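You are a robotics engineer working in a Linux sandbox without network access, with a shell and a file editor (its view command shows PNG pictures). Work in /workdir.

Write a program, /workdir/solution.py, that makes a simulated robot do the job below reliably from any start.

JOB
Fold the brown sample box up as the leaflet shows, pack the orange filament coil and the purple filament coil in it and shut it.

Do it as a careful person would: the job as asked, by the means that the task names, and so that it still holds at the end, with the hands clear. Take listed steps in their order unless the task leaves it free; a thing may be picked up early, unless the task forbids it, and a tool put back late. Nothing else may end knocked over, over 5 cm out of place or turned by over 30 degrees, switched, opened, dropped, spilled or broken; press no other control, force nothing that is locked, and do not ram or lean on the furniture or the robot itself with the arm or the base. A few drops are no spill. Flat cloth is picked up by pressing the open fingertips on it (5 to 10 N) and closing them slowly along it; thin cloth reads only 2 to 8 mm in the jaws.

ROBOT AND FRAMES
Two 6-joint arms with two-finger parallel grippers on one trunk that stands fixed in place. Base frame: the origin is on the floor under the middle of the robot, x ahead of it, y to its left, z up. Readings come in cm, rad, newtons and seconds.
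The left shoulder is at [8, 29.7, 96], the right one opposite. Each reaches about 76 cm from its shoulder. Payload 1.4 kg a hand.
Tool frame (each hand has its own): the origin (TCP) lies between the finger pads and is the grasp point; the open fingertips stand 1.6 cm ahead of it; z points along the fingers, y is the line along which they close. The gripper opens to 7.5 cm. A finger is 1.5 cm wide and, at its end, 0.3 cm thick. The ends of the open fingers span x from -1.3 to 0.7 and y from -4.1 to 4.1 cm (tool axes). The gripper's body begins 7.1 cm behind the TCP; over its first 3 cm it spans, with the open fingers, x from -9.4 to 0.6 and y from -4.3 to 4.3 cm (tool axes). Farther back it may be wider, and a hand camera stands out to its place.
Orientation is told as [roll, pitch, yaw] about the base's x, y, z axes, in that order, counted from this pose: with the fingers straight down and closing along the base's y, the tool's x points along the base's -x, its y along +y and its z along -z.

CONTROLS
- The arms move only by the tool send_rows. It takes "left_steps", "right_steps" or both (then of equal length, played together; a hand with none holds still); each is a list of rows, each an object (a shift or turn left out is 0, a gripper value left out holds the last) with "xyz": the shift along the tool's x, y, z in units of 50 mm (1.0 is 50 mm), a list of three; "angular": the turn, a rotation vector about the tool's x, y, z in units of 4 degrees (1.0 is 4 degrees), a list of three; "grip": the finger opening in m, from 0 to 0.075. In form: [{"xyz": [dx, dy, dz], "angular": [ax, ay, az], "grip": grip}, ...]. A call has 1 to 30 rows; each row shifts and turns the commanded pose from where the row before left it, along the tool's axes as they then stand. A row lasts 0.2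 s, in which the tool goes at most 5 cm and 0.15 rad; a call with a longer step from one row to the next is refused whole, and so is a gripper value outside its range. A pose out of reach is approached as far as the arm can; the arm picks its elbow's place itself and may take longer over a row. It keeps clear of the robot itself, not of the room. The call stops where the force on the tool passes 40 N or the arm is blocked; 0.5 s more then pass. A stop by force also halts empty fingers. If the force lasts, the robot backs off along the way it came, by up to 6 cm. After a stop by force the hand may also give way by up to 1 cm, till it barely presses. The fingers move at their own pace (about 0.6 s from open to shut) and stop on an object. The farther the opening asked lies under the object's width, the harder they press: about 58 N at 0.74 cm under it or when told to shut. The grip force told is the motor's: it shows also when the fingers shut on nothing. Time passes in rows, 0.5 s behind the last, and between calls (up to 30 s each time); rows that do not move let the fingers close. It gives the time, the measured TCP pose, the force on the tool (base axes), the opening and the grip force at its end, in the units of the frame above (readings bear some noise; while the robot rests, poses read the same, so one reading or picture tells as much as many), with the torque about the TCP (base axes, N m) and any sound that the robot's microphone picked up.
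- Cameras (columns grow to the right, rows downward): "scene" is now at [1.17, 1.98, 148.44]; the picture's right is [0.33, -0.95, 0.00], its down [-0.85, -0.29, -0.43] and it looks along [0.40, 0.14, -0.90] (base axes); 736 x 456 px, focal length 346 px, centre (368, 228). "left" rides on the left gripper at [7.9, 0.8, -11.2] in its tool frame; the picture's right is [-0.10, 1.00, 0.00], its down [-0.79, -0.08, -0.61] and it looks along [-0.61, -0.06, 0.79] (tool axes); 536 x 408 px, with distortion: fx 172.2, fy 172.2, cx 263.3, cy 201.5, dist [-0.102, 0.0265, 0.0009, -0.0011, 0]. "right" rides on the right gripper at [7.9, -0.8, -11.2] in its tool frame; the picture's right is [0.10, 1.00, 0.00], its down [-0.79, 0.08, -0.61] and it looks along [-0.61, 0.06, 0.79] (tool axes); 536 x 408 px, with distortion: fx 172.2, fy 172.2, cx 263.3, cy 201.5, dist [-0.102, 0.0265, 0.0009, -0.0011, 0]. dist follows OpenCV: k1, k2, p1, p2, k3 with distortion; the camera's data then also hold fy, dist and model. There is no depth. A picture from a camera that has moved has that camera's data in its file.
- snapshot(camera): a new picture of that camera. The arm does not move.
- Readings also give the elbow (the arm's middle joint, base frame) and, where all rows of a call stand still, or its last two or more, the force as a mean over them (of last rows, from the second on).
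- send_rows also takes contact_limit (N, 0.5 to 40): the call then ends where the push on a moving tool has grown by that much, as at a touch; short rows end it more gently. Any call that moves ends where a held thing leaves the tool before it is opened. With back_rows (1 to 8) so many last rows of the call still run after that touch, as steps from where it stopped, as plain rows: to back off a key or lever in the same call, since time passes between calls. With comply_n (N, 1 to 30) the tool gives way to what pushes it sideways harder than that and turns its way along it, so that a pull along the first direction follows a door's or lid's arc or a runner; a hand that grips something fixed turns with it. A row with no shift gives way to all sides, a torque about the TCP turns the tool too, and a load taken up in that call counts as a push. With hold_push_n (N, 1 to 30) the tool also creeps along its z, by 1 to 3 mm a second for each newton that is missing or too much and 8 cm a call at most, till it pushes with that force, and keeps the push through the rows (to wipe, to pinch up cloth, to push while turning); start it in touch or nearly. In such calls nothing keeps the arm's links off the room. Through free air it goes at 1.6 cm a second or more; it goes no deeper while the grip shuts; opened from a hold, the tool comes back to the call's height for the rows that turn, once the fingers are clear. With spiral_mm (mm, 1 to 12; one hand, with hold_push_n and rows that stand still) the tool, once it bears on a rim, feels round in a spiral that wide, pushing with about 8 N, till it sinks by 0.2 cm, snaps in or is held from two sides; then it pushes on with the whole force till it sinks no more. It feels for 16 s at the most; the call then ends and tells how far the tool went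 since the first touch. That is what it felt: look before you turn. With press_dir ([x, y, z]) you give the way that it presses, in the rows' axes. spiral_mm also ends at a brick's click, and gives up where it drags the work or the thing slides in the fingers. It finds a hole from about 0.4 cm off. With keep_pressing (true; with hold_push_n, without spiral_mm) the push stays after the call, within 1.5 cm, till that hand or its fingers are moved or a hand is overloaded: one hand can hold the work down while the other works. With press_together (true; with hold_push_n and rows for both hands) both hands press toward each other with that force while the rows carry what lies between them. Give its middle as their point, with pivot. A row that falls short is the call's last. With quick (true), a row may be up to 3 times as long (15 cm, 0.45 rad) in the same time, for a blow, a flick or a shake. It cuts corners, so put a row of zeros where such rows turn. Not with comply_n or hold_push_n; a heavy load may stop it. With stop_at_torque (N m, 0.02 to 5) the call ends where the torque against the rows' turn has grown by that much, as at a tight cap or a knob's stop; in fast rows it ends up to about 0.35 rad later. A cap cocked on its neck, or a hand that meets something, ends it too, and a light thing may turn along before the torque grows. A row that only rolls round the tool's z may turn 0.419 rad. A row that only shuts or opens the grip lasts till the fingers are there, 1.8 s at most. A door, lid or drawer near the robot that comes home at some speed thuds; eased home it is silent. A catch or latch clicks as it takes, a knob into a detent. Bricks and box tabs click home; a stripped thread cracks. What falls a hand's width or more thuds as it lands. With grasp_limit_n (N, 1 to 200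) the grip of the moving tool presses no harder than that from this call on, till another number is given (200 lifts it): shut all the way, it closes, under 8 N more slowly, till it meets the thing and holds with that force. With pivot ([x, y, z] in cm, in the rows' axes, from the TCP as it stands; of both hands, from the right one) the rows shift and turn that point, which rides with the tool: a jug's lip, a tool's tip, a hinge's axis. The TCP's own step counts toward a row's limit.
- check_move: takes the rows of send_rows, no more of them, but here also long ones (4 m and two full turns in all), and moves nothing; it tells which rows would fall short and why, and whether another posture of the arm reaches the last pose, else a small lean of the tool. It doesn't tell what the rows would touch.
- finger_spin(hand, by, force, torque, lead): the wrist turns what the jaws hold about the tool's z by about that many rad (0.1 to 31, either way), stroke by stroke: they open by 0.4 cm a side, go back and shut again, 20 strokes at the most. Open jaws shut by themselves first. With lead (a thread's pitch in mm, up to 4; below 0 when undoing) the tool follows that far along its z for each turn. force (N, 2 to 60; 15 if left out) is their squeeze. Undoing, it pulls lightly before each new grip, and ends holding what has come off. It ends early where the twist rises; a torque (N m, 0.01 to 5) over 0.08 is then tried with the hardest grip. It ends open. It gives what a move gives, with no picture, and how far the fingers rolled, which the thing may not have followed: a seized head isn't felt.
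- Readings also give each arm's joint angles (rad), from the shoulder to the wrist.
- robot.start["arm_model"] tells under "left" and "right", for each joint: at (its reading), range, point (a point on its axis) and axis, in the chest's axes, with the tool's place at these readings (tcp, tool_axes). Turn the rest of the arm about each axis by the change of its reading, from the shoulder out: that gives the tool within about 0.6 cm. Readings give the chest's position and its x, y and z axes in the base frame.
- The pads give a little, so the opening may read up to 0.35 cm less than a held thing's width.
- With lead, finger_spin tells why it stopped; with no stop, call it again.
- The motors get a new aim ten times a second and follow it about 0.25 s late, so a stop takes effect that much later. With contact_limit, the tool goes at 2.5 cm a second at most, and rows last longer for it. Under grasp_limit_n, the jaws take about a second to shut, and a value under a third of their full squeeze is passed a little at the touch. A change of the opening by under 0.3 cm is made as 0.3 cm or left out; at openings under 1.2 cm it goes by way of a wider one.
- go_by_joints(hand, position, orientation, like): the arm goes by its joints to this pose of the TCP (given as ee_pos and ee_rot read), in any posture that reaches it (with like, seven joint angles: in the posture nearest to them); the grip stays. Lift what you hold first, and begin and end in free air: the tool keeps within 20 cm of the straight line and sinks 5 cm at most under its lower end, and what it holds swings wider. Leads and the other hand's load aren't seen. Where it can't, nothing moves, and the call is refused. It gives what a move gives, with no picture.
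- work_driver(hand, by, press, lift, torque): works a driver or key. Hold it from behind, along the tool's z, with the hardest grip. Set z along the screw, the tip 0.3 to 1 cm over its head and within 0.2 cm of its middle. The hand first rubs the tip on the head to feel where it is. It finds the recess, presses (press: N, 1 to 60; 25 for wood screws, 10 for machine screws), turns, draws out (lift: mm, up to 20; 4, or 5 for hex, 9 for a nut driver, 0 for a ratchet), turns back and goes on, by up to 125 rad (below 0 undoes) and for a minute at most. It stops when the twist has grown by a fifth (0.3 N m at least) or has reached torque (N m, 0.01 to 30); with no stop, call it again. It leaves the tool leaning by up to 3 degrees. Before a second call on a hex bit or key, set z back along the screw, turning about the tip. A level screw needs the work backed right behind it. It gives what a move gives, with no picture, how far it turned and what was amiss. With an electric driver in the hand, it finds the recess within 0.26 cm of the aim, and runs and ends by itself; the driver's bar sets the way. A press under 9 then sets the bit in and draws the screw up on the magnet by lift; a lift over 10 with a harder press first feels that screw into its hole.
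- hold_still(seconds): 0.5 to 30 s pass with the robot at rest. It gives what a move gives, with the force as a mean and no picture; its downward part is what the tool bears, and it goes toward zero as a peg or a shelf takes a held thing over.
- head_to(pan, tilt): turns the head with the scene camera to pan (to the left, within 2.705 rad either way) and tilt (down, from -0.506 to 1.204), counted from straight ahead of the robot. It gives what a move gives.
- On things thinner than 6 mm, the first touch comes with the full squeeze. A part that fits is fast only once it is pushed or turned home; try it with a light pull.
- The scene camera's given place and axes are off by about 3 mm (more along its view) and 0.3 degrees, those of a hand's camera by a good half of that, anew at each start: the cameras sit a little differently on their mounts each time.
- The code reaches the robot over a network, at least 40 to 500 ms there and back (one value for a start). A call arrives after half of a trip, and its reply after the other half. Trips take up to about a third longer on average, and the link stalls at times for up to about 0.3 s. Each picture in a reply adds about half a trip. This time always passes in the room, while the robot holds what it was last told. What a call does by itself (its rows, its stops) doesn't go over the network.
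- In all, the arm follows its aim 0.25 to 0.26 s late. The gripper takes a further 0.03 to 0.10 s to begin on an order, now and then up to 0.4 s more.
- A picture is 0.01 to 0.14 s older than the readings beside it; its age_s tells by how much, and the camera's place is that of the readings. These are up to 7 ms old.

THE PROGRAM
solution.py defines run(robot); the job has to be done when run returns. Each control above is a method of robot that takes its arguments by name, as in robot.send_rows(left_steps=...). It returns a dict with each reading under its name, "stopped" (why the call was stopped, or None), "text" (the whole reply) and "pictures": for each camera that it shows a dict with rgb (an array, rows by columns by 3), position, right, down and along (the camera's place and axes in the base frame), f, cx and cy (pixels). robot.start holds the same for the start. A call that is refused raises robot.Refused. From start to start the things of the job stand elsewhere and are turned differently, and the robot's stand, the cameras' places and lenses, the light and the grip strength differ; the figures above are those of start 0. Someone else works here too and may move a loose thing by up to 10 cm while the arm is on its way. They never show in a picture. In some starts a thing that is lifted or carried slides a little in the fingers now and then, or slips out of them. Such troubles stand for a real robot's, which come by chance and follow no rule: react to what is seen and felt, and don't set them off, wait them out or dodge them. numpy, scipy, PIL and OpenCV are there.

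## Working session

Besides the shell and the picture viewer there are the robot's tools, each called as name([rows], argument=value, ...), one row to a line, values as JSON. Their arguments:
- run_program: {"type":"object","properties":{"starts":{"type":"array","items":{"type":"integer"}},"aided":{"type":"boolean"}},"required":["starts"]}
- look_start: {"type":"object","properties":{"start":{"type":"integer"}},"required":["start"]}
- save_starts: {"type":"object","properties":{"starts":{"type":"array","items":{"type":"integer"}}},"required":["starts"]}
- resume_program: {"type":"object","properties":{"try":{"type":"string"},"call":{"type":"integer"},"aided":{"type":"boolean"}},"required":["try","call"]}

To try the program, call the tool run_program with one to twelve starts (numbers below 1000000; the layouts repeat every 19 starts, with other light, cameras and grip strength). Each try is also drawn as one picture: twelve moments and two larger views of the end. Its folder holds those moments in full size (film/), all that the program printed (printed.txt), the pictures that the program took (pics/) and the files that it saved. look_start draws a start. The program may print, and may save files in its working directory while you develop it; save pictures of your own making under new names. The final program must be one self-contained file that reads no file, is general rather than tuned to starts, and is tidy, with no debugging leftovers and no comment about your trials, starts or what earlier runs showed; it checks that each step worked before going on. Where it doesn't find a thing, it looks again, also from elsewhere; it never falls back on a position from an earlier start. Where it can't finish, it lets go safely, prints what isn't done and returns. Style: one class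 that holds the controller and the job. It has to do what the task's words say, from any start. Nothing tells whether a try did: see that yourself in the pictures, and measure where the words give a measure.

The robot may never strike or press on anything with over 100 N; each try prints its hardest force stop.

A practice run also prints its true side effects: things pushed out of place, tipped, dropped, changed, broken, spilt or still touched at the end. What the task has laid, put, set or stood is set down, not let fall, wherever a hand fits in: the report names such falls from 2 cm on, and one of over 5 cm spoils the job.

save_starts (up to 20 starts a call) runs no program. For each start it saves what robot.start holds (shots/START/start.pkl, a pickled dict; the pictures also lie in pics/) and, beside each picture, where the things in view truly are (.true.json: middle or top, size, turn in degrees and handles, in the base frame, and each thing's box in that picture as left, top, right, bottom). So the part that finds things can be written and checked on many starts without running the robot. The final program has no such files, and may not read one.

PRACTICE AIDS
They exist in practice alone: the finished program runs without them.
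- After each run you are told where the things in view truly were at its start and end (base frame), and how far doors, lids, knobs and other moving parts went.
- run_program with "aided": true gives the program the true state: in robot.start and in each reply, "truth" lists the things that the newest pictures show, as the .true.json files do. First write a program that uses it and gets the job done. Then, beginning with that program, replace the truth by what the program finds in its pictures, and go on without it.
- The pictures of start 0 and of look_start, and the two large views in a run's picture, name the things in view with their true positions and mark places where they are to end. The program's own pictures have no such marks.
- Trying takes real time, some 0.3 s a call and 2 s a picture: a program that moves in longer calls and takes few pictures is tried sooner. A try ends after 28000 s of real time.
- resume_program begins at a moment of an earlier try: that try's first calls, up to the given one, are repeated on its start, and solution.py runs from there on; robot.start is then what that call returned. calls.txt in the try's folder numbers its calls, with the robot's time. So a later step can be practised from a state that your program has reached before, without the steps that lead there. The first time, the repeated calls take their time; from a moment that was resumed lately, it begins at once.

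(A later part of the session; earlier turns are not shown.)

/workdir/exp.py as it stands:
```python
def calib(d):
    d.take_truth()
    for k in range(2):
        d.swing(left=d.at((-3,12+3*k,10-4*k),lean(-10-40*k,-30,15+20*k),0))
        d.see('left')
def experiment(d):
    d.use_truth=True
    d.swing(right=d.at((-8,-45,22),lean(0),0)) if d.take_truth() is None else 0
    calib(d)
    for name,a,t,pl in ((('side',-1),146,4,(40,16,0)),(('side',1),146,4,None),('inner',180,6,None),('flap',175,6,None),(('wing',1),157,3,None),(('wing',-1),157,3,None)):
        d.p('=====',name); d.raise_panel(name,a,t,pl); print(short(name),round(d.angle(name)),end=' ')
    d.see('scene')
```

run_program(starts=[18,37], aided=true)

```text
start 18: the program ran to its end; ended at 329 s after 136 calls; force stops 1, the hardest at 40 N; side effects: none; picture: runs/014_start18/film.png
truly, at the start (base frame, cm): brown sample box middle [40.6, 9.7, 74.1], turned 4.0 degrees; orange filament coil middle [24.6, -18.2, 74.8], turned -127.0 degrees; brown sample box inside top [40.6, 9.9, 74.3], turned 4.0 degrees; purple filament coil middle [56.6, -15.0, 74.8], turned 155.0 degrees; brown sample box back wall middle [39.8, 20.8, 74.1], turned to -0.0 degrees (shut 90.0, open 0.0); brown sample box left back ear middle [29.3, 19.6, 74.1], turned to 0.0 degrees (shut 90.0, open 0.0); brown sample box left side middle [30.1, 8.9, 74.1], turned to -0.0 degrees (shut 90.0, open 0.0); brown sample box lid middle [38.9, 31.3, 74.1], turned to 0.0 degrees (shut 90.0, open 0.0); brown sample box left lid wing middle [29.5, 30.9, 74.1], turned to 0.0 degrees (shut 90.0, open 0.0); brown sample box right back ear middle [50.3, 21.3, 74.1], turned to 0.0 degrees (shut 90.0, open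 0.0); brown sample box right side middle [51.2, 10.5, 74.1], turned to -0.0 degrees (shut 90.0, open 0.0); brown sample box front wall middle [41.5, -1.3, 74.1], turned to -0.0 degrees (shut 90.0, open 0.0); brown sample box left front ear middle [31.0, -1.8, 74.1], turned to -0.0 degrees (shut 90.0, open 0.0); brown sample box right lid wing middle [48.3, 32.4, 74.1], turned to 0.0 degrees (shut 90.0, open 0.0); brown sample box wall top middle [41.7, -4.5, 74.1], turned to -0.0 degrees (shut 90.0, open 0.0); brown sample box right front ear middle [52.0, -0.2, 74.1], turned to -0.0 degrees (shut 90.0, open 0.0)
truly, at the end (base frame, cm): brown sample box middle [34.4, 19.8, 74.2], turned -7.0 degrees; orange filament coil middle [24.6, -18.2, 74.8], turned -127.0 degrees; brown sample box inside top [34.4, 20.0, 74.3], turned -7.0 degrees; purple filament coil middle [56.6, -15.0, 74.8], turned 155.0 degrees; brown sample box left lid wing middle [27.6, 42.8, 74.2], turned to 0.4 degrees (shut 90.0, open 0.0); brown sample box lid middle [37.0, 41.3, 74.2], turned to -0.0 degrees (shut 90.0, open 0.0); brown sample box left back ear middle [26.6, 31.6, 76.7], turned to 0.1 degrees (shut 90.0, open 0.0); brown sample box lid flap middle [38.0, 49.9, 76.4], turned to 65.8 degrees (shut 90.0, open 0.0); brown sample box back wall middle [35.7, 30.8, 74.2], turned to 0.0 degrees (shut 90.0, open 0.0); brown sample box right lid wing middle [44.9, 40.7, 76.3], turned to 70.6 degrees (shut 90.0, open 0.0); brown sample box left side middle [25.3, 20.9, 76.7], turned to 60.2 degrees (shut 90.0, open 0.0); brown sample box right back ear middle [45.6, 29.3, 75.8], turned to 0.0 degrees (shut 90.0, open 0.0); brown sample box right side middle [44.3, 18.6, 75.8], turned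 to 34.8 degrees (shut 90.0, open 0.0); brown sample box left front ear middle [24.1, 10.2, 76.7], turned to 0.1 degrees (shut 90.0, open 0.0); leaflet middle [62.7, 34.4, 87.3], turned -85.0 degrees; brown sample box front wall middle [33.0, 8.8, 74.2], turned to -0.0 degrees (shut 90.0, open 0.0)
truly, parts that move: brown sample box back wall turns from 90 (shut) to 0 (open) degrees: -0 at the start, -0.2 to 0.2 on the way, 0 at the end; brown sample box left back ear turns from 90 (shut) to 0 (open) degrees: 0 at the start, 0 to 0.2 on the way, 0.1 at the end; brown sample box left side turns from 90 (shut) to 0 (open) degrees: -0 at the start, -0 to 124.4 on the way, 60.2 at the end; brown sample box lid turns from 90 (shut) to 0 (open) degrees: 0 at the start, -0.2 to 0.2 on the way, -0 at the end; brown sample box left lid wing turns from 90 (shut) to 0 (open) degrees: 0 at the start, 0 to 1.6 on the way, 0.4 at the end; brown sample box right back ear turns from 90 (shut) to 0 (open) degrees: 0 at the start, 0 to 0.5 on the way, 0 at the end; brown sample box right side turns from 90 (shut) to 0 (open) degrees: -0 at the start, -0 to 78.8 on the way, 34.8 at the end; brown sample box front wall turns from 90 (shut) to 0 (open) degrees: -0 at the start, -0.2 to 0.5 on the way, -0 at the end
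Sn 63 Sf 34 inner 58 flap 67 Wf 71 EXCEPTION

start 37: the program ran to its end; ended at 314 s after 130 calls; force stops 2, the hardest at 40 N; side effects: none; picture: runs/014_start37/film.png
truly, at the start (base frame, cm): brown sample box middle [40.6, 9.7, 74.1], turned 4.0 degrees; orange filament coil middle [24.6, -18.2, 74.8], turned -127.0 degrees; brown sample box inside top [40.6, 9.9, 74.3], turned 4.0 degrees; purple filament coil middle [56.6, -15.0, 74.8], turned 155.0 degrees; brown sample box lid flap middle [38.2, 41.3, 74.1], turned to 0.0 degrees (shut 90.0, open 0.0); brown sample box left lid wing middle [29.5, 30.9, 74.1], turned to 0.0 degrees (shut 90.0, open 0.0); brown sample box lid middle [38.9, 31.3, 74.1], turned to 0.0 degrees (shut 90.0, open 0.0); brown sample box right lid wing middle [48.3, 32.4, 74.1], turned to 0.0 degrees (shut 90.0, open 0.0); leaflet middle [61.8, 34.1, 87.3], turned -86.0 degrees; brown sample box back wall middle [39.8, 20.8, 74.1], turned to -0.0 degrees (shut 90.0, open 0.0); third computer middle [11.5, 81.0, 82.6], turned 150.0 degrees; brown sample box left back ear middle [29.3, 19.6, 74.1], turned to 0.0 degrees (shut 90.0, open 0.0); brown sample box right back ear middle [50.3, 21.3, 74.1], turned to 0.0 degrees (shut 90.0, open 0.0)
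truly, at the end (base frame, cm): brown sample box middle [39.6, 14.9, 74.2], turned -5.0 degrees; orange filament coil middle [24.6, -18.2, 74.8], turned -127.0 degrees; brown sample box inside top [39.6, 15.1, 74.3], turned -5.0 degrees; purple filament coil middle [56.6, -15.0, 74.8], turned 155.0 degrees; brown sample box left lid wing middle [33.4, 37.5, 76.1], turned to 62.3 degrees (shut 90.0, open 0.0); brown sample box lid middle [41.6, 36.4, 74.1], turned to 0.0 degrees (shut 90.0, open 0.0); brown sample box lid flap middle [42.3, 44.2, 76.6], turned to 85.7 degrees (shut 90.0, open 0.0); brown sample box left back ear middle [31.5, 26.4, 76.6], turned to 0.1 degrees (shut 90.0, open 0.0); brown sample box back wall middle [40.6, 25.9, 74.2], turned to -0.0 degrees (shut 90.0, open 0.0); brown sample box right lid wing middle [49.7, 36.1, 76.2], turned to 66.1 degrees (shut 90.0, open 0.0); brown sample box right back ear middle [49.4, 24.8, 76.8], turned to -0.8 degrees (shut 90.0, open 0.0); brown sample box left side middle [30.5, 15.7, 76.6], turned to 58.7 degrees (shut 90.0, open 0.0); leaflet middle [63.0, 34.6, 87.3], turned -83.0 degrees; brown sample box right side middle [48.4, 14.1, 76.8], turned to 67.0 degrees (shut 90.0, open 0.0); brown sample box left front ear middle [29.6, 5.0, 76.6], turned to 0.2 degrees (shut 90.0, open 0.0); brown sample box front wall middle [38.6, 3.9, 74.1], turned to 0.0 degrees (shut 90.0, open 0.0)
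truly, parts that move: brown sample box lid flap turns from 90 (shut) to 0 (open) degrees: 0 at the start, 0 to 147.3 on the way, 85.7 at the end; brown sample box left lid wing turns from 90 (shut) to 0 (open) degrees: 0 at the start, 0 to 128.6 on the way, 62.3 at the end; brown sample box lid turns from 90 (shut) to 0 (open) degrees: 0 at the start, -0.2 to 0.4 on the way, 0 at the end; brown sample box right lid wing turns from 90 (shut) to 0 (open) degrees: 0 at the start, 0 to 135.4 on the way, 66.1 at the end; brown sample box back wall turns from 90 (shut) to 0 (open) degrees: -0 at the start, -0.6 to 0.2 on the way, -0 at the end; brown sample box left back ear turns from 90 (shut) to 0 (open) degrees: 0 at the start, 0 to 0.1 on the way, 0.1 at the end; brown sample box right back ear turns from 90 (shut) to 0 (open) degrees: 0 at the start, -1.2 to 0.4 on the way, -0.8 at the end; brown sample box inner wall turns from 90 (shut) to 0 (open) degrees: -0 at the start, -0.1 to 148.8 on the way, 86.3 at the end
Sn 62 Sf 69 inner 89 flap 86 Wf 67 Wn 62
```

```bash
cd /workdir; cat > tr.sh <<'E'
#!/bin/sh
# tr.sh run from to : compact trace
sed -E 's/ [A-Za-z]+=-?[0-9]+\?//g; s/see (left|right|scene) share/see \1/; s/ \([0-9.]+s\) est/ est/; s/\(the readings are from after the stop\)//' /workdir/runs/$1*/trace.txt | sed -n "${2:-1},${3:-999}p" | cut -c1-${4:-170}
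E
chmod +x tr.sh; ./tr.sh 014_start18 5 62
```

```text
#5 see left 0.79 est  (40.6,9.7,4.5) TRUE  | box(40.6,9.7,4.5)
===== ('side', -1)
#6 t=12 L(-10.1,2.6,8.8) d(0.1,0.2,-0.2) F(-3,3,0) g7.5  | box(40.6,9.7,4.5)
#7 t=13 L(-6.6,3.0,4.0) d(-0.3,0.6,-0.5) F(0,0,2) g7.5  | box(40.6,9.7,4.5)
#8 see left 0.74 est  (40.6,9.7,4.5) TRUE  | box(40.6,9.7,4.5)
#9 t=18 L(-7.5,3.0,0.3) d(0,0.3,-0.2) F(-3,2,17) g5.2  | box(40.5,9.7,4.5)
      rolled (-11.6,3.2,3.6) (-7.6,3.2,0.3) grip 0.0
#10 t=21 L(-6.7,3.0,5.5) d(-0.4,0.3,-0.2) F(3,-2,-1) g7.5  | box(40.5,9.7,4.4)
#11 see left 0.66 est Sn=3 (40.5,9.7,4.7) TRUE  | box(40.5,9.7,4.4)
#12 t=26 L(-7.5,3.0,0.3) d(0,0.2,-0.1) F(-4,2,18) g5.4 Sn=44 | box(40.3,9.7,4.4)
      rolled (-11.7,3.1,3.7) (-7.5,3.2,0.3) grip 8.5
#13 t=29 L(-6.7,3.0,5.5) d(-0.5,0.2,-0.2) F(3,-4,-1) g7.5 Sn=15 | box(40.3,9.7,4.2)
#14 see left 0.65 est Sn=15 (40.3,9.7,4.6) TRUE Sn=15 | box(40.3,9.7,4.2)
#15 t=35 L(-7.5,3.0,0.3) d(0,0.1,-0.2) F(-4,2,16) g5.3 Sn=58 | box(40.0,9.6,4.0)
      rolled (-11.4,3.2,3.6) (-7.4,3.2,0.3) grip 9.9
#16 t=38 L(-6.7,3.0,5.5) d(-0.3,0.3,-0.1) F(2,-2,-2) g7.5 Sn=25 | box(40.0,9.6,4.2)
#17 see left 0.62 est Sn=23 (40.2,9.6,4.5) TRUE Sn=25 | box(40.0,9.6,4.2)
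#18 t=42 L(-7.5,3.0,3.9) d(-0.7,-0.1,-0.1) F(-5,3,3) g0.2 Sn=90 | box(39.4,9.3,2.9)
#19 t=44 L(-7.7,3.0,3.9) d(-0.3,0,-0.1) F(4,-3,-1) g0.2 Sn=89 | box(39.9,15.9,-0.2)
#20 t=46 L(-5.4,3.0,3.1) d(-0.2,-0.2,-0.1) F(-5,1,4) g0.2 Sn=124 | box(39.9,16.0,-0.2)
      clamp rolled (-5.6,2.8,3.1) (-5.5,2.8,3.0) grip 31.0
#21 t=48 L(-2.8,3.0,1.8) d(-1.7,-0.4,0.1) F(4,-5,17) g6.4 Sn=104 | box(40.1,15.9,0.4)
      anchored (-7.3,2.8,3.6) (-1.9,2.6,0.2) grip 0.1
#22 t=49 L(-2.3,3.0,1.3) d(-1.7,-0.5,0.1) F(2,-4,13) g5.0 Sn=114 | box(40.1,15.9,0.4)
      pressed (-6.4,2.6,2.6) (-1.9,2.7,0.3) grip 0.2
#24 t=56 L(-3.7,3.0,7.8) d(0,0.2,0.1) F(4,-1,0) g7.4 Sn=63 | box(40.0,16.0,0)
#25 see left 0.54 est Sn=90 (40.0,16.1,0.3) TRUE Sn=63 | box(40.0,16.0,0)
#26 t=58 L(-4.7,3.0,9.0) d(-0.3,0.5,0.1) F(4,-2,-0) g7.4 Sn=63 | box(40.0,16.0,0)
===== ('side', 1)
#27 t=61 L(10.4,3.0,8.9) d(-0.4,0.1,0) F(-8,2,0) g7.4 Sn=63 | box(40.0,16.0,0)
#28 t=62 L(6.7,3.0,4.0) d(-0.3,0,-0.4) F(0,-0,2) g7.4 Sn=63 | box(40.0,16.0,0)
#29 see left 0.53 est Sn=63 (40.0,16.0,0.1) TRUE Sn=63 | box(40.0,16.0,0)
#30 t=68 L(7.5,3.0,0.3) d(-1.0,-0.5,-0.9) F(2,0,13) g5.1 Sn=62 | box(39.8,16.0,-0.4)
      rolled (7.0,2.5,-0.3) (10.8,2.5,3.2) grip 0.2
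#31 t=72 L(6.7,3.0,5.5) d(0.6,-0.3,-0.1) F(-7,1,1) g7.5 Sn=62 | box(39.8,16.0,-0.4)
#32 see left 0.57 est Sn=63 (39.4,16.3,0) TRUE Sn=62 | box(39.8,16.0,-0.4)
#33 t=77 L(7.5,3.0,0.3) d(-1.2,-0.1,-0.8) F(1,-1,16) g5.4 Sn=62 Sf=50 | box(39.7,16.1,-0.5)
      rolled (6.6,2.8,-0.3) (10.6,2.7,3.3) grip 9.1
#34 t=81 L(6.7,3.0,5.5) d(0.5,-0.4,0) F(-6,2,1) g7.5 Sn=62 Sf=20 | box(39.7,16.1,-0.4)
#35 see left 0.53 est Sn=62 Sf=19 (39.3,16.2,-0.2) TRUE Sn=62 Sf=20 | box(39.7,16.1,-0.4)
#36 t=85 L(7.5,3.0,4.3) d(0,0,0) F(7,0,2) g0.6 Sn=62 Sf=58 | box(36.9,16.8,-1.3)
#37 t=88 L(4.6,3.0,3.0) d(0.9,0.4,1.7) F(-3,1,12) g0.8 Sn=62 Sf=79 | box(37.0,16.7,-0.5)
      clamp rolled (8.0,2.8,4.5) (8.5,2.8,5.1) grip 49.9
#38 t=90 L(2.4,3.0,1.8) d(0.5,0.1,-0.2) F(3,1,7) g5.6 Sn=62 Sf=41 | box(36.2,16.3,-1.1)
      anchored (4.0,2.9,0.1) (8.8,3.0,3.0) grip 0.1
#39 t=91 L(2.1,3.0,1.5) d(0.4,0.1,-0.3) F(1,1,12) g4.8 Sn=62 Sf=41 | box(36.1,16.3,-1.1)
      pressed (4.0,2.9,0) (8.2,2.9,2.3) grip 0.1
#41 t=98 L(3.8,3.0,7.8) d(0.6,-0.3,0) F(-6,2,0) g7.5 Sn=61 Sf=34 | box(35.9,16.1,-1.6)
#42 see left 0.49 est Sn=62 Sf=77 (35.4,16.3,-1.6) TRUE Sn=61 Sf=34 | box(35.9,16.1,-1.6)
#43 t=100 L(4.7,3.0,9.0) d(0.1,-0.1,-0.3) F(6,-2,0) g7.5 Sn=61 Sf=34 | box(35.9,16.1,-1.6)
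===== inner
#44 t=105 L(-2.0,-17.3,8.9) d(-0.1,0.7,0.2) F(-4,5,-1) g7.5 Sn=61 Sf=34 | box(35.9,16.1,-1.6)
#45 t=106 L(-2.0,-13.6,4.0) d(-0.2,0.6,-0.3) F(1,0,2) g7.5 Sn=61 Sf=34 | box(35.9,16.1,-1.6)
#46 see left 0.66 est Sn=61 Sf=34 (35.9,16.1,-1.5) TRUE Sn=61 Sf=34 | box(35.9,16.1,-1.6)
#47 t=112 L(-2.0,-14.4,0.3) d(0.2,0.3,0) F(3,-1,14) g5.2 top=4 inner=33 Sn=61 Sf=34 | box(35.9,16.2,-1.4)
      rolled (-1.8,-18.8,3.3) (-1.8,-14.5,0.4) grip 4.2
#48 t=115 L(-2.0,-13.6,5.5) d(0.1,-0.1,0.1) F(-4,5,1) g7.5 inner=10 Sn=61 Sf=34 | box(35.9,16.2,-1.3)
#49 see left 0.66 est top=4 inner=3 Sn=61 Sf=34 (35.7,16.3,-1.3) TRUE inner=10 Sn=61 Sf=34 | box(35.9,16.2,-1.3)
```

```bash
cd /workdir && for r in runs/014_start18 runs/012_start18; do stat -c '%y %n' $r/solution.py $r/fit_* $r/trace.txt | cut -c12-19,54- | awk 'NR%5==1' | tr '\n' ';'; echo; done; ./tr.sh 014_start37 1 200 | grep -E "=====|TEXT|rolled|anchored|pressed|see" | cut -c1-150 | sed -n 5,200p | grep -vE "^ +rolled" | tail -52
```

```text
17:01:48solution.py;17:02:52fit_014_left.jpg;17:04:53fit_035_left.jpg;17:06:38fit_055_left.jpg;17:08:26fit_075_left.jpg;17:10:04fit_096_left.jpg;17:11:41fit_119_left.jpg;17:13:21fit_136_left.jpg;
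16:31:33solution.py;16:33:02fit_021_left.jpg;16:35:34fit_053_left.jpg;16:38:47trace.txt;
      clamp rolled (-5.3,3.2,3.3) (-5.2,3.2,3.1) grip 49.8
      anchored (-7.3,3.2,3.5) (-1.9,3.0,0.2) grip 0.1
      pressed (-6.5,3.1,2.5) (-2.0,3.1,0.2) grip 0.0
#28 see left 0.54 est Sn=94 (40.7,15.8,1.0) TRUE Sn=62 | box(40.6,15.6,1.1)
===== ('side', 1)
#32 see left 0.50 est Sn=62 (40.6,15.6,1.1) TRUE Sn=62 | box(40.6,15.6,1.1)
   TEXT stopped in row 9 (left hand): the force on the tool passed its limit at 40 N ; CMD=MEAS
#36 see left 0.60 est Sn=62 Sf=5 (40.1,16.0,1.2) TRUE Sn=61 | box(39.8,16.0,1.1)
#39 see left 0.58 est Sn=61 Sf=17 (39.3,16.2,0.9) TRUE Sn=61 Sf=18 | box(39.5,16.0,1.1)
#42 see left 0.51 est Sn=61 Sf=30 (39.1,16.2,0.7) TRUE Sn=61 Sf=32 | box(39.4,16.0,0.7)
      clamp rolled (3.9,3.3,2.8) (4.0,3.3,3.0) grip 49.7
      anchored (0.8,2.9,0.2) (5.9,3.0,2.8) grip 0.0
      pressed (0.8,2.9,0.1) (5.6,3.0,2.2) grip 0.0
#49 see left 0.52 est Sn=61 Sf=68 (37.7,16.1,0.1) TRUE Sn=60 Sf=69 | box(38.2,15.8,0.2)
===== inner
#53 see left 0.58 est Sn=60 Sf=69 (38.2,15.8,0.3) TRUE Sn=60 Sf=69 | box(38.2,15.8,0.2)
#56 see left 0.57 est top=4 inner=3 Sn=60 Sf=69 (38.0,15.8,0.4) TRUE inner=10 Sn=60 Sf=69 | box(38.3,15.7,0.4)
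#59 see left 0.56 est top=8 inner=7 Sn=60 Sf=69 (38.0,15.7,0.5) TRUE inner=17 Sn=60 Sf=69 | box(38.3,15.4,0.7)
#62 see left 0.54 est top=11 inner=10 Sn=60 Sf=69 (38.1,15.4,0.9) TRUE inner=22 Sn=60 Sf=69 | box(38.3,15.2,1.1)
      clamp rolled (-2.4,-12.1,3.9) (-2.4,-11.9,3.8) grip 49.9
      anchored (-2.7,-14.4,3.7) (-2.6,-9.1,0.2) grip 0.1
      pressed (-2.4,-13.1,0.8) (-2.5,-9.5,0.3) grip 8.6
#69 see left 0.58 est top=48 inner=50 Sn=60 Sf=69 (38.1,17.8,0.4) TRUE inner=87 Sn=60 Sf=68 | box(38.6,17.5,0.4)
===== flap
#73 see left 0.66 est inner=87 Sn=59 Sf=68 (38.6,17.5,0) TRUE Sn=60 Sf=68 | box(38.6,17.5,0.4)
#76 see left 0.65 est inner=87 flap=6 Sn=60 Sf=68 (38.5,17.3,0.5) TRUE inner=87 Sn=60 Sf=68 | box(38.6,17.3,0.5)
#79 see left 0.67 est inner=87 flap=20 Sn=60 Sf=68 (38.4,17.2,0.3) TRUE inner=87 flap=20 Sn=60 Sf=68 | box(38.6,17.3,0.2)
      clamp rolled (0.6,26.7,2.5) (0.6,26.9,2.7) grip 49.9
      anchored (0.9,24.7,0.3) (0.9,28.9,3.0) grip 0.1
      pressed (0.8,24.9,0.2) (0.9,28.2,0.7) grip 0.8
#86 see left 0.60 est inner=87 flap=88 Sn=60 Sf=68 (37.6,15.4,-1.2) TRUE flap=86 Sn=59 Sf=68 | box(38.0,15.4,-1.1)
===== ('wing', 1)
#90 see left 0.53 est inner=87 flap=86 Sn=59 Sf=68 (38.0,15.4,-1.4) TRUE flap=86 Sn=59 Sf=68 | box(38.0,15.4,-1.1)
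#93 see left 0.58 est inner=87 flap=86 Sn=59 Sf=68 Wf=4 (37.6,15.4,-0.5) TRUE flap=86 Sn=59 Sf=68 | box(37.9,15.4,-0.7)
#96 see left 0.61 est inner=87 flap=86 Sn=59 Sf=68 Wf=14 (37.6,15.3,-0.3) TRUE flap=86 Sn=59 Sf=68 Wf=20 | box(38.0,15.3,-0.7)
      clamp rolled (4.2,23.3,2.5) (4.3,23.3,2.6) grip 50.3
      anchored (1.5,23.2,0.3) (5.9,23.3,2.8) grip 0.0
      pressed (1.6,23.3,0.2) (5.1,23.3,1.5) grip 0.2
#103 see left 0.38 est inner=87 flap=86 Sn=59 Sf=68 Wf=91 (38.0,15.3,-0.7) TRUE flap=86 Sn=59 Sf=68 Wf=67 | box(36.5,14.7,3.3)
===== ('wing', -1)
#107 see left 0.57 est inner=87 flap=86 Sn=59 Sf=67 Wf=67 (36.5,14.7,3.0) TRUE flap=86 Sn=59 Sf=68 Wf=67 | box(36.5,14.7,3.3)
   TEXT left hand OOR: row 8 (row 8: the arm would meet the robot's body; short by 0.5 cm and 0.017 rad)
#111 see left 0.71 est inner=87 flap=86 Sn=59 Wn=5 Sf=68 Wf=67 (36.6,14.8,2.2) TRUE flap=86 Sn=59 Sf=67 Wf=66 | box(36.9,14.9,1.6)
#114 see left 0.70 est inner=87 flap=86 Sn=59 Wn=4 Sf=67 Wf=66 (36.9,15.0,1.3) TRUE flap=86 Sn=59 Wn=3 Sf=67 Wf=66 | box(36.9,14.9,1.4)
   TEXT stopped in row 13 (left hand): the force on the tool passed its limit at 40 N ; CMD=MEAS
#118 see left 0.66 est inner=87 flap=86 Sn=59 Wn=6 Sf=67 Wf=66 (37.1,15.2,0.3) TRUE flap=86 Sn=59 Wn=4 Sf=67 Wf=66 | box(37.5,15.2,-0.4)
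#121 see left 0.65 est inner=87 flap=86 Sn=59 Wn=16 Sf=67 Wf=66 (37.5,15.2,-0.3) TRUE flap=86 Sn=59 Wn=22 Sf=67 Wf=66 | box(37.5,15.2,-0.4)
      clamp rolled (-5.5,22.7,2.7) (-5.4,22.7,2.5) grip 50.2
      anchored (-9.4,22.9,3.2) (-4.9,22.9,0.2) grip 0.0
      pressed (-8.7,23.0,1.9) (-5.1,22.9,0.2) grip 0.0
#128 see left 0.59 est inner=87 flap=86 Sn=59 Wn=89 Sf=67 Wf=66 (39.5,14.9,-4.3) TRUE flap=86 Sn=59 Wn=62 Sf=67 Wf=66 | box(39.6,14.9,-5.3)
#130 see scene 0.78 est inner=87 flap=86 Sn=59 Wn=62 Sf=67 Wf=66 (39.6,14.9,-5.0) TRUE flap=86 Sn=59 Wn=62 Sf=67 Wf=66 | box(39.6,14.9,-5.3)
```

```bash
cd /workdir; ls; wc -l src/*.py exp.py; cat src/a_head.py
```

```text
__pycache__
an.py
build.sh
cal.pkl
cal.py
cal2.pkl
cal2.py
cal3.py
exp.py
feas.py
fr.py
geo.py
kin.py
lay.py
ld.py
lib0.py
lib1.py
mont.py
outl.py
pics
runs
shots
solution.py
src
start0
tab.py
tr.sh
trk.py
v
vis0.py
  303 src/a_head.py
  272 src/b_ctrl.py
  116 src/c_job.py
   98 src/dev.py
   12 exp.py
  801 total
"""Fold a flat mailer box, pack two filament coils in it and shut it.

Lengths are in cm. The box frame has its origin on the table under the middle of the box's floor:
u runs towards the far side wall, v towards the lid, w up. Side -1 is near the robot, side +1 far.
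"""
import re
from collections import namedtuple
from types import SimpleNamespace

import cv2
import numpy as np
from scipy.spatial.transform import Rotation

TABLE = 74.0
CARD = 0.3
TIP = 1.6  # the fingertips stand this far ahead of the TCP
HANDS = ("left", "right")
DOWN = np.diag([-1.0, 1.0, -1.0])
JOINTS = [0, 1, 3, 4, 5, 6]


def unit(vector):
    vector = np.asarray(vector, float)
    return vector / np.maximum(np.linalg.norm(vector, axis=-1, keepdims=True), 1e-9)


def turn(rotvec):
    """The rotation matrix of a rotation vector."""
    return cv2.Rodrigues(np.asarray(rotvec, float))[0]


def rotvec(matrix):
    return Rotation.from_matrix(matrix).as_rotvec()


def about(axis, degrees):
    return turn(unit(axis) * np.radians(degrees))


def yawed(degrees):
    return about([0, 0, 1], degrees)


def polar(radius, degrees):
    return radius * np.array([np.cos(np.radians(degrees)), np.sin(np.radians(degrees))])


def steps(start, end, most):
    """Evenly spaced values after start up to end, at most so far apart."""
    return np.linspace(start, end, int(abs(end - start) / most) + 2)[1:]


def nearest_rotation(matrix):
    left, _, right = np.linalg.svd(np.asarray(matrix, float))
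    return left @ right


def box_panels():
    """name: (parent, a point on the crease, the crease's axis, outline), all on the flat blank."""
    def mirrored(half):
        return half + [(-u, v) for u, v in reversed(half)]

    panels = {
        "floor": (None, (0, 0), (1, 0), mirrored([(7.65, -8.15), (7.65, 8.15)])),
        "front": ("floor", (0, -8.15), (-1, 0), mirrored([(7.65, -13.96), (7.65, -8.15)])),
        "top": ("front", (0, -13.96), (-1, 0), mirrored([(7.35, -14.64), (7.35, -13.96)])),
        "inner": ("top", (0, -14.64), (-1, 0), mirrored([(7.15, -20.25), (7.3, -14.64)])),
        "back": ("floor", (0, 8.15), (1, 0), mirrored([(7.65, 8.15), (7.65, 13.97)])),
        "lid": ("back", (0, 13.97), (1, 0), mirrored([(7.2, 13.97), (7.2, 29.29)])),
        "flap": ("lid", (0, 29.29), (1, 0), mirrored([(6.75, 29.29), (5.6, 34.3)])),
    }
    side = [(7.65, -7.82), (13.45, -7.82), (13.45, 7.82), (7.65, 7.82)]
    ear = [(7.95, 7.82), (13.25, 7.82), (13.25, 12.1), (12.2, 13.72), (7.95, 13.72)]
    wing = [(7.2, 14.55), (8.2, 14.7), (9.3, 15.4), (10.9, 17.4), (12.2, 19.9), (12.2, 26.6), (7.2, 28.6)]
    for s in (-1, 1):
        panels["side", s] = ("floor", (7.65 * s, 0), (0, -s), [(s * u, v) for u, v in side])
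        panels["wing", s] = ("lid", (7.2 * s, 0), (0, -s), [(s * u, v) for u, v in wing])
        for end in (-1, 1):
            panels["ear", s, end] = (("side", s), (0, 7.82 * end), (end, 0), [(s * u, end * v) for u, v in ear])
    return panels


PANELS = box_panels()


def panel_frames(folds):
    """name: (rotation, shift) that carry a point of the flat blank's mid-plane into the box frame."""
    frames = {None: (np.eye(3), np.array([0, 0, CARD / 2]))}
    for name, (parent, point, axis, _) in PANELS.items():
        rotation, shift = frames[parent]
        fold = about([*axis, 0], folds.get(name, 0.0))
        point = np.array([*point, 0.0])
        frames[name] = (rotation @ fold, shift + rotation @ (point - fold @ point))
    return frames


def panel_sides(name):
    """The start, end and outward normal of each side of a panel's outline."""
    corners = np.array(PANELS[name][3], float)
    ends = np.roll(corners, -1, 0)
    normals = unit((ends - corners)[:, ::-1])  * [1, -1]
    normals *= np.sign(((corners - corners.mean(0)) * normals).sum(1))[:, None]
    return corners, ends, normals


def edge_samples(spacing):
    """Points along cut edges and creases: panel, point, direction, outward normal, is a crease."""
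    def on_crease(name, point):
        _, origin, axis, outline = PANELS[name]
        off = np.subtract(outline + [point], origin)
        across, along = off @ [axis[1], -axis[0]], off @ axis
        hinged = along[:-1][np.abs(across[:-1]) < 0.01]
        return name != "floor" and abs(across[-1]) < 0.01 and hinged.min() < along[-1] < hinged.max()

    found = []
    for index, name in enumerate(PANELS):
        children = [child for child in PANELS if PANELS[child][0] == name]
        for start, end, normal in zip(*panel_sides(name)):
            length = np.linalg.norm(end - start)
            count = int(length / spacing)
            for part in (np.arange(count) + 0.5) / max(count, 1):
                point = start + part * (end - start)
                if not any(on_crease(child, point) for child in children):
                    found.append((index, [*point, 0], [*unit(end - start), 0], [*normal, 0], on_crease(name, point)))
    return [np.array(column) for column in zip(*found)]


SIDES = {name: panel_sides(name) for name in PANELS}
SAMPLES = edge_samples(0.9)
NAMES = list(PANELS)
CARRIED = np.eye(len(NAMES), dtype=bool)  # [panel, crease]: folding that crease moves that panel
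for _index, _name in enumerate(NAMES[1:], 1):
    CARRIED[_index] |= CARRIED[NAMES.index(PANELS[_name][0])]

# The estimate: the box's x, y and yaw, the folds (degrees), and for each arm its errors
# (six joint zeros in rad, the base's shift, the camera's shift on its mount), then the head camera's shift and turn.
BOX = slice(0, 3)
FOLDS = slice(3, 3 + len(NAMES))
ERRORS = {"left": slice(FOLDS.stop, FOLDS.stop + 12), "right": slice(FOLDS.stop + 12, FOLDS.stop + 24)}
HEAD = slice(FOLDS.stop + 24, FOLDS.stop + 30)
SIZE = HEAD.stop
JOINT_FRICTION = np.array([0.004, 0.023, 0.018, 0.031, 0.025, 0.030])  # rad that a joint trails its command
JOINT_STIFFNESS = np.array([8000, 8000, 8000, 1000, 1000, 1000])  # N cm per rad
Waypoint = namedtuple("Waypoint", "position rotation grip push aside step")
Row = namedtuple("Row", "joints grip push aside miss")

# Where the left hand works on the panels that it raises from the table: a point on the crease, the bearing
# away from it, the panel's width, the tool's yaw, and how far the tool may roll there.
Crease = namedtuple("Crease", "place bearing width yaw roll")
CREASES = {"flap": Crease((0, 29.29), 90, 5.0, 0, 45), "inner": Crease((-2, -14.55), -90, 5.7, 0, 35),
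           **{("side", s): Crease((7.65 * s, 3), 90 - 90 * s, 5.8, -90, 45) for s in (-1, 1)},
           **{("wing", s): Crease((7.2 * s, 23), 90 - 90 * s, 5.0, -90, 45) for s in (-1, 1)}}


def camera_of(picture):
    axes = nearest_rotation(np.array([picture["right"], picture["down"], picture["along"]]).T)
    return SimpleNamespace(position=np.array(picture["position"], float), axes=axes, f=picture["f"],
                           centre=np.array([picture["cx"], picture["cy"]]), rgb=picture["rgb"],
                           dist=np.array(picture.get("dist", np.zeros(5)), float))


def project(camera, points):
    local = (points - camera.position) @ camera.axes
    depth = np.maximum(local[..., 2], 1e-3)
    x, y = local[..., 0] / depth, local[..., 1] / depth
    r2 = np.minimum(x * x + y * y, 20)
    k1, k2, p1, p2, k3 = camera.dist
    gain = 1 + r2 * (k1 + r2 * (k2 + r2 * k3))
    return camera.centre + camera.f * np.stack([x * gain + 2 * p1 * x * y + p2 * (r2 + 2 * x * x),
                                                y * gain + 2 * p2 * x * y + p1 * (r2 + 2 * y * y)], -1)


def colour_features(rgb):
    """Brightness, redness and greenness on a log scale, so that the light's strength drops out."""
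    log = np.log(cv2.GaussianBlur(rgb.astype(np.float32), (0, 0), 0.6) + 12)
    red, green, blue = cv2.split(log)
    return cv2.merge([(red + green + blue) / 3, 2 * (red - blue), 3 * green - 1.5 * (red + blue)])


def placed_panels(state):
    """Rotation and shift of every panel in the base frame."""
    frames = panel_frames(dict(zip(NAMES, state[FOLDS])))
    yaw = yawed(state[2])
    return (np.array([yaw @ frames[name][0] for name in NAMES]),
            np.array([yaw @ frames[name][1] + [state[0], state[1], TABLE] for name in NAMES]))


def edge_profiles(camera, features, state, reach, panels=None):
    """For each edge sample in view: how much the picture looks like that edge, reach pixels to either side."""
    rotations, shifts = placed_panels(state)
    chosen = slice(None) if panels is None else panels[SAMPLES[0]]
    panel, point, along, outward, crease = (column[chosen] for column in SAMPLES)
    point, along, outward = (np.einsum("nij,nj->ni", rotations[panel], v) for v in (point, along, outward))
    point += shifts[panel]
    view = unit(camera.position - point)
    distance = np.linalg.norm(camera.position - point, axis=1)
    seen = view @ camera.axes[:, 2] < -0.3
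    for index, name in enumerate(NAMES):
        start, eye = (point - shifts[index]) @ rotations[index], (camera.position - shifts[index]) @ rotations[index]
        part = start[:, 2] / (start[:, 2] - eye[2] + 1e-9)
        hit = start[:, :2] + part[:, None] * (eye[:2] - start[:, :2])
        corners, _, normals = SIDES[name]
        inside = ((hit[:, None] - corners) * normals).sum(2).max(1) < 0.3
        seen &= ~(inside & (np.abs(start[:, 2]) > 0.2) & (part > 0) & (part < 1) & (panel != index))
    face = rotations[panel][:, :, 2]
    rim = point + face * np.sign((face * view).sum(1))[:, None] * CARD / 2
    point = np.where((((outward * view).sum(1) > 0) & ~crease)[:, None], point, rim)
    pixel = project(camera, point)
    seen &= (pixel > 5).all(1) & (pixel < np.array(features.shape[1::-1]) - 5).all(1)
    if seen.sum() < 3:
        return None
    panel, point, along, outward, crease, rim, pixel, distance = (
        v[seen] for v in (panel, point, along, outward, crease, rim, pixel, distance))
    tangent = unit(project(camera, point + 0.1 * along) - pixel)
    normal = tangent[:, ::-1] * [1, -1]
    normal *= np.sign(((project(camera, point + 0.1 * outward) - pixel) * normal).sum(1) + 1e-9)[:, None]
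    thickness = np.abs(((project(camera, rim) - pixel) * normal).sum(1))
    scale = np.clip(0.13 * camera.f / distance, 0.75, 2.0)
    offsets = np.arange(-reach, reach + 0.01, 0.5)
    smear = (np.linspace(-2.4, 2.4, 5) * scale[:, None])[:, None, :, None] * tangent[:, None, None]

    def colours(aside):
        grid = pixel[:, None, None] + (offsets + aside[:, None])[:, :, None, None] * normal[:, None, None] + smear
        taken = cv2.remap(features, grid.reshape(len(pixel), -1, 2).astype(np.float32), None, cv2.INTER_LINEAR,
                          borderMode=cv2.BORDER_REPLICATE)
        return taken.reshape(len(pixel), len(offsets), 5, 3).mean(2)

    inner, middle, outer = (colours(k * (thickness + 1.5 * scale)) for k in (-1, 0, 1))
    before, after = colours(-3 * scale)[..., 0], colours(3 * scale)[..., 0]
    cut = np.linalg.norm(inner - outer, axis=2) + 2 * np.maximum(np.minimum(inner, outer) - middle, 0)[..., 0]
    groove = 2.5 * np.maximum((before + after) / 2 - middle[..., 0] - np.abs(before - after) / 4, 0)
    flat = crease & (np.abs(state[FOLDS])[panel] < 20)
    response = np.sqrt(np.where(flat[:, None], groove, cut)) * ((inner[..., 1] > 0.25) & (outer[..., 1] > 0.15))
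    slope = np.stack([((project(camera, point + 0.01 * e) - pixel) * normal).sum(1) / 0.01 for e in np.eye(3)], 1)
    hinges = [(shifts[i] + rotations[i] @ [*PANELS[name][1], 0], rotations[i] @ [*PANELS[name][2], 0])
              for i, name in enumerate(NAMES)]
    by_state = np.zeros((len(pixel), FOLDS.stop))
    by_state[:, :2] = slope[:, :2]
    by_state[:, 2] = np.radians(np.cross(point - [state[0], state[1], 0], slope)[:, 2])
    for index, (origin, axis) in enumerate(hinges[1:], 1):
        by_state[:, FOLDS.start + index] = np.radians(np.cross(point - origin, slope) @ axis) * CARRIED[panel, index]
    by_camera = -np.hstack([slope, np.cross(point - camera.position, slope)])
    return SimpleNamespace(panel=panel, pixel=pixel, normal=normal, offsets=offsets, response=response,
                           by_state=by_state, by_camera=by_camera)


def arm_of(start, hand):
    model, chest = start["arm_model"][hand], np.array(start["chest position"])
    return SimpleNamespace(at=np.array(model["at"])[JOINTS], limits=np.array(model["range"])[JOINTS],
                           points=np.array(model["point"])[JOINTS] + chest, axes=unit(np.array(model["axis"])[JOINTS]),
                           tcp=np.array(model["tcp"]) + chest, tool=nearest_rotation(np.array(model["tool_axes"]).T))


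def forward(arm, joints):
    """The TCP, the tool's axes, and a point on and the direction of each joint's axis."""
    rotation, shift, points, axes = np.eye(3), np.zeros(3), [], []
    for point, axis, angle in zip(arm.points, arm.axes, joints - arm.at):
        points.append(rotation @ point + shift)
        axes.append(rotation @ axis)
        rotation = rotation @ turn(axis * angle)
        shift = points[-1] - rotation @ point
    return rotation @ arm.tcp + shift, rotation @ arm.tool, np.array(points), np.array(axes)


def jacobian(point, points, axes):
    arms = point - points
    return np.vstack([(axes[:, [1, 2, 0]] * arms[:, [2, 0, 1]] - axes[:, [2, 0, 1]] * arms[:, [1, 2, 0]]).T, axes.T])


def inverse(arm, position, rotation, joints, low, high):
    """Joint angles between low and high for a pose, and by how much (cm) they miss it."""
    weights = np.array([1, 1, 1, 12, 12, 12])
    for _ in range(40):
        tcp, tool, points, axes = forward(arm, joints)
        error = np.r_[position - tcp, cv2.Rodrigues(rotation @ tool.T)[0][:, 0]] * weights
        if error @ error < 1e-4:
            break
        slope = jacobian(tcp, points, axes) * weights[:, None]
        step = np.linalg.solve(slope.T @ slope + 0.5 * np.eye(6), slope.T @ error)
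        stuck = ((joints <= low) & (step < 0)) | ((joints >= high) & (step > 0))
        if stuck.any():
            slope[:, stuck] = 0
            step = np.linalg.solve(slope.T @ slope + 0.5 * np.eye(6), slope.T @ error)
        if np.abs(step).max() < 2e-4:
            break
        joints = np.clip(joints + step * min(1, 0.4 / np.abs(step).max()), low, high)
    return joints, np.linalg.norm(error)


def sag(arm, joints):
    """How far the hand's weight bends the wrist joints beyond their readings."""
    _, tool, points, axes = forward(arm, joints)
    moment = np.cross(points[5] - points, [0, 0, -1.0]) + np.cross(2.2 * tool[:, 2], [0, 0, -1.0])
    return (moment * axes).sum(1) * [0, 0, 0, 0.0025, 0.0025, 0]


def lean(yaw, towards=0.0, tilt=0.0):
    """The upright tool turned by yaw (0: its camera on the -u side), its fingers then tilted towards a bearing."""
    return yawed(towards) @ about([0, -1, 0], tilt) @ yawed(yaw - towards) @ DOWN


class Stuck(Exception):
    """The job cannot go on."""
```

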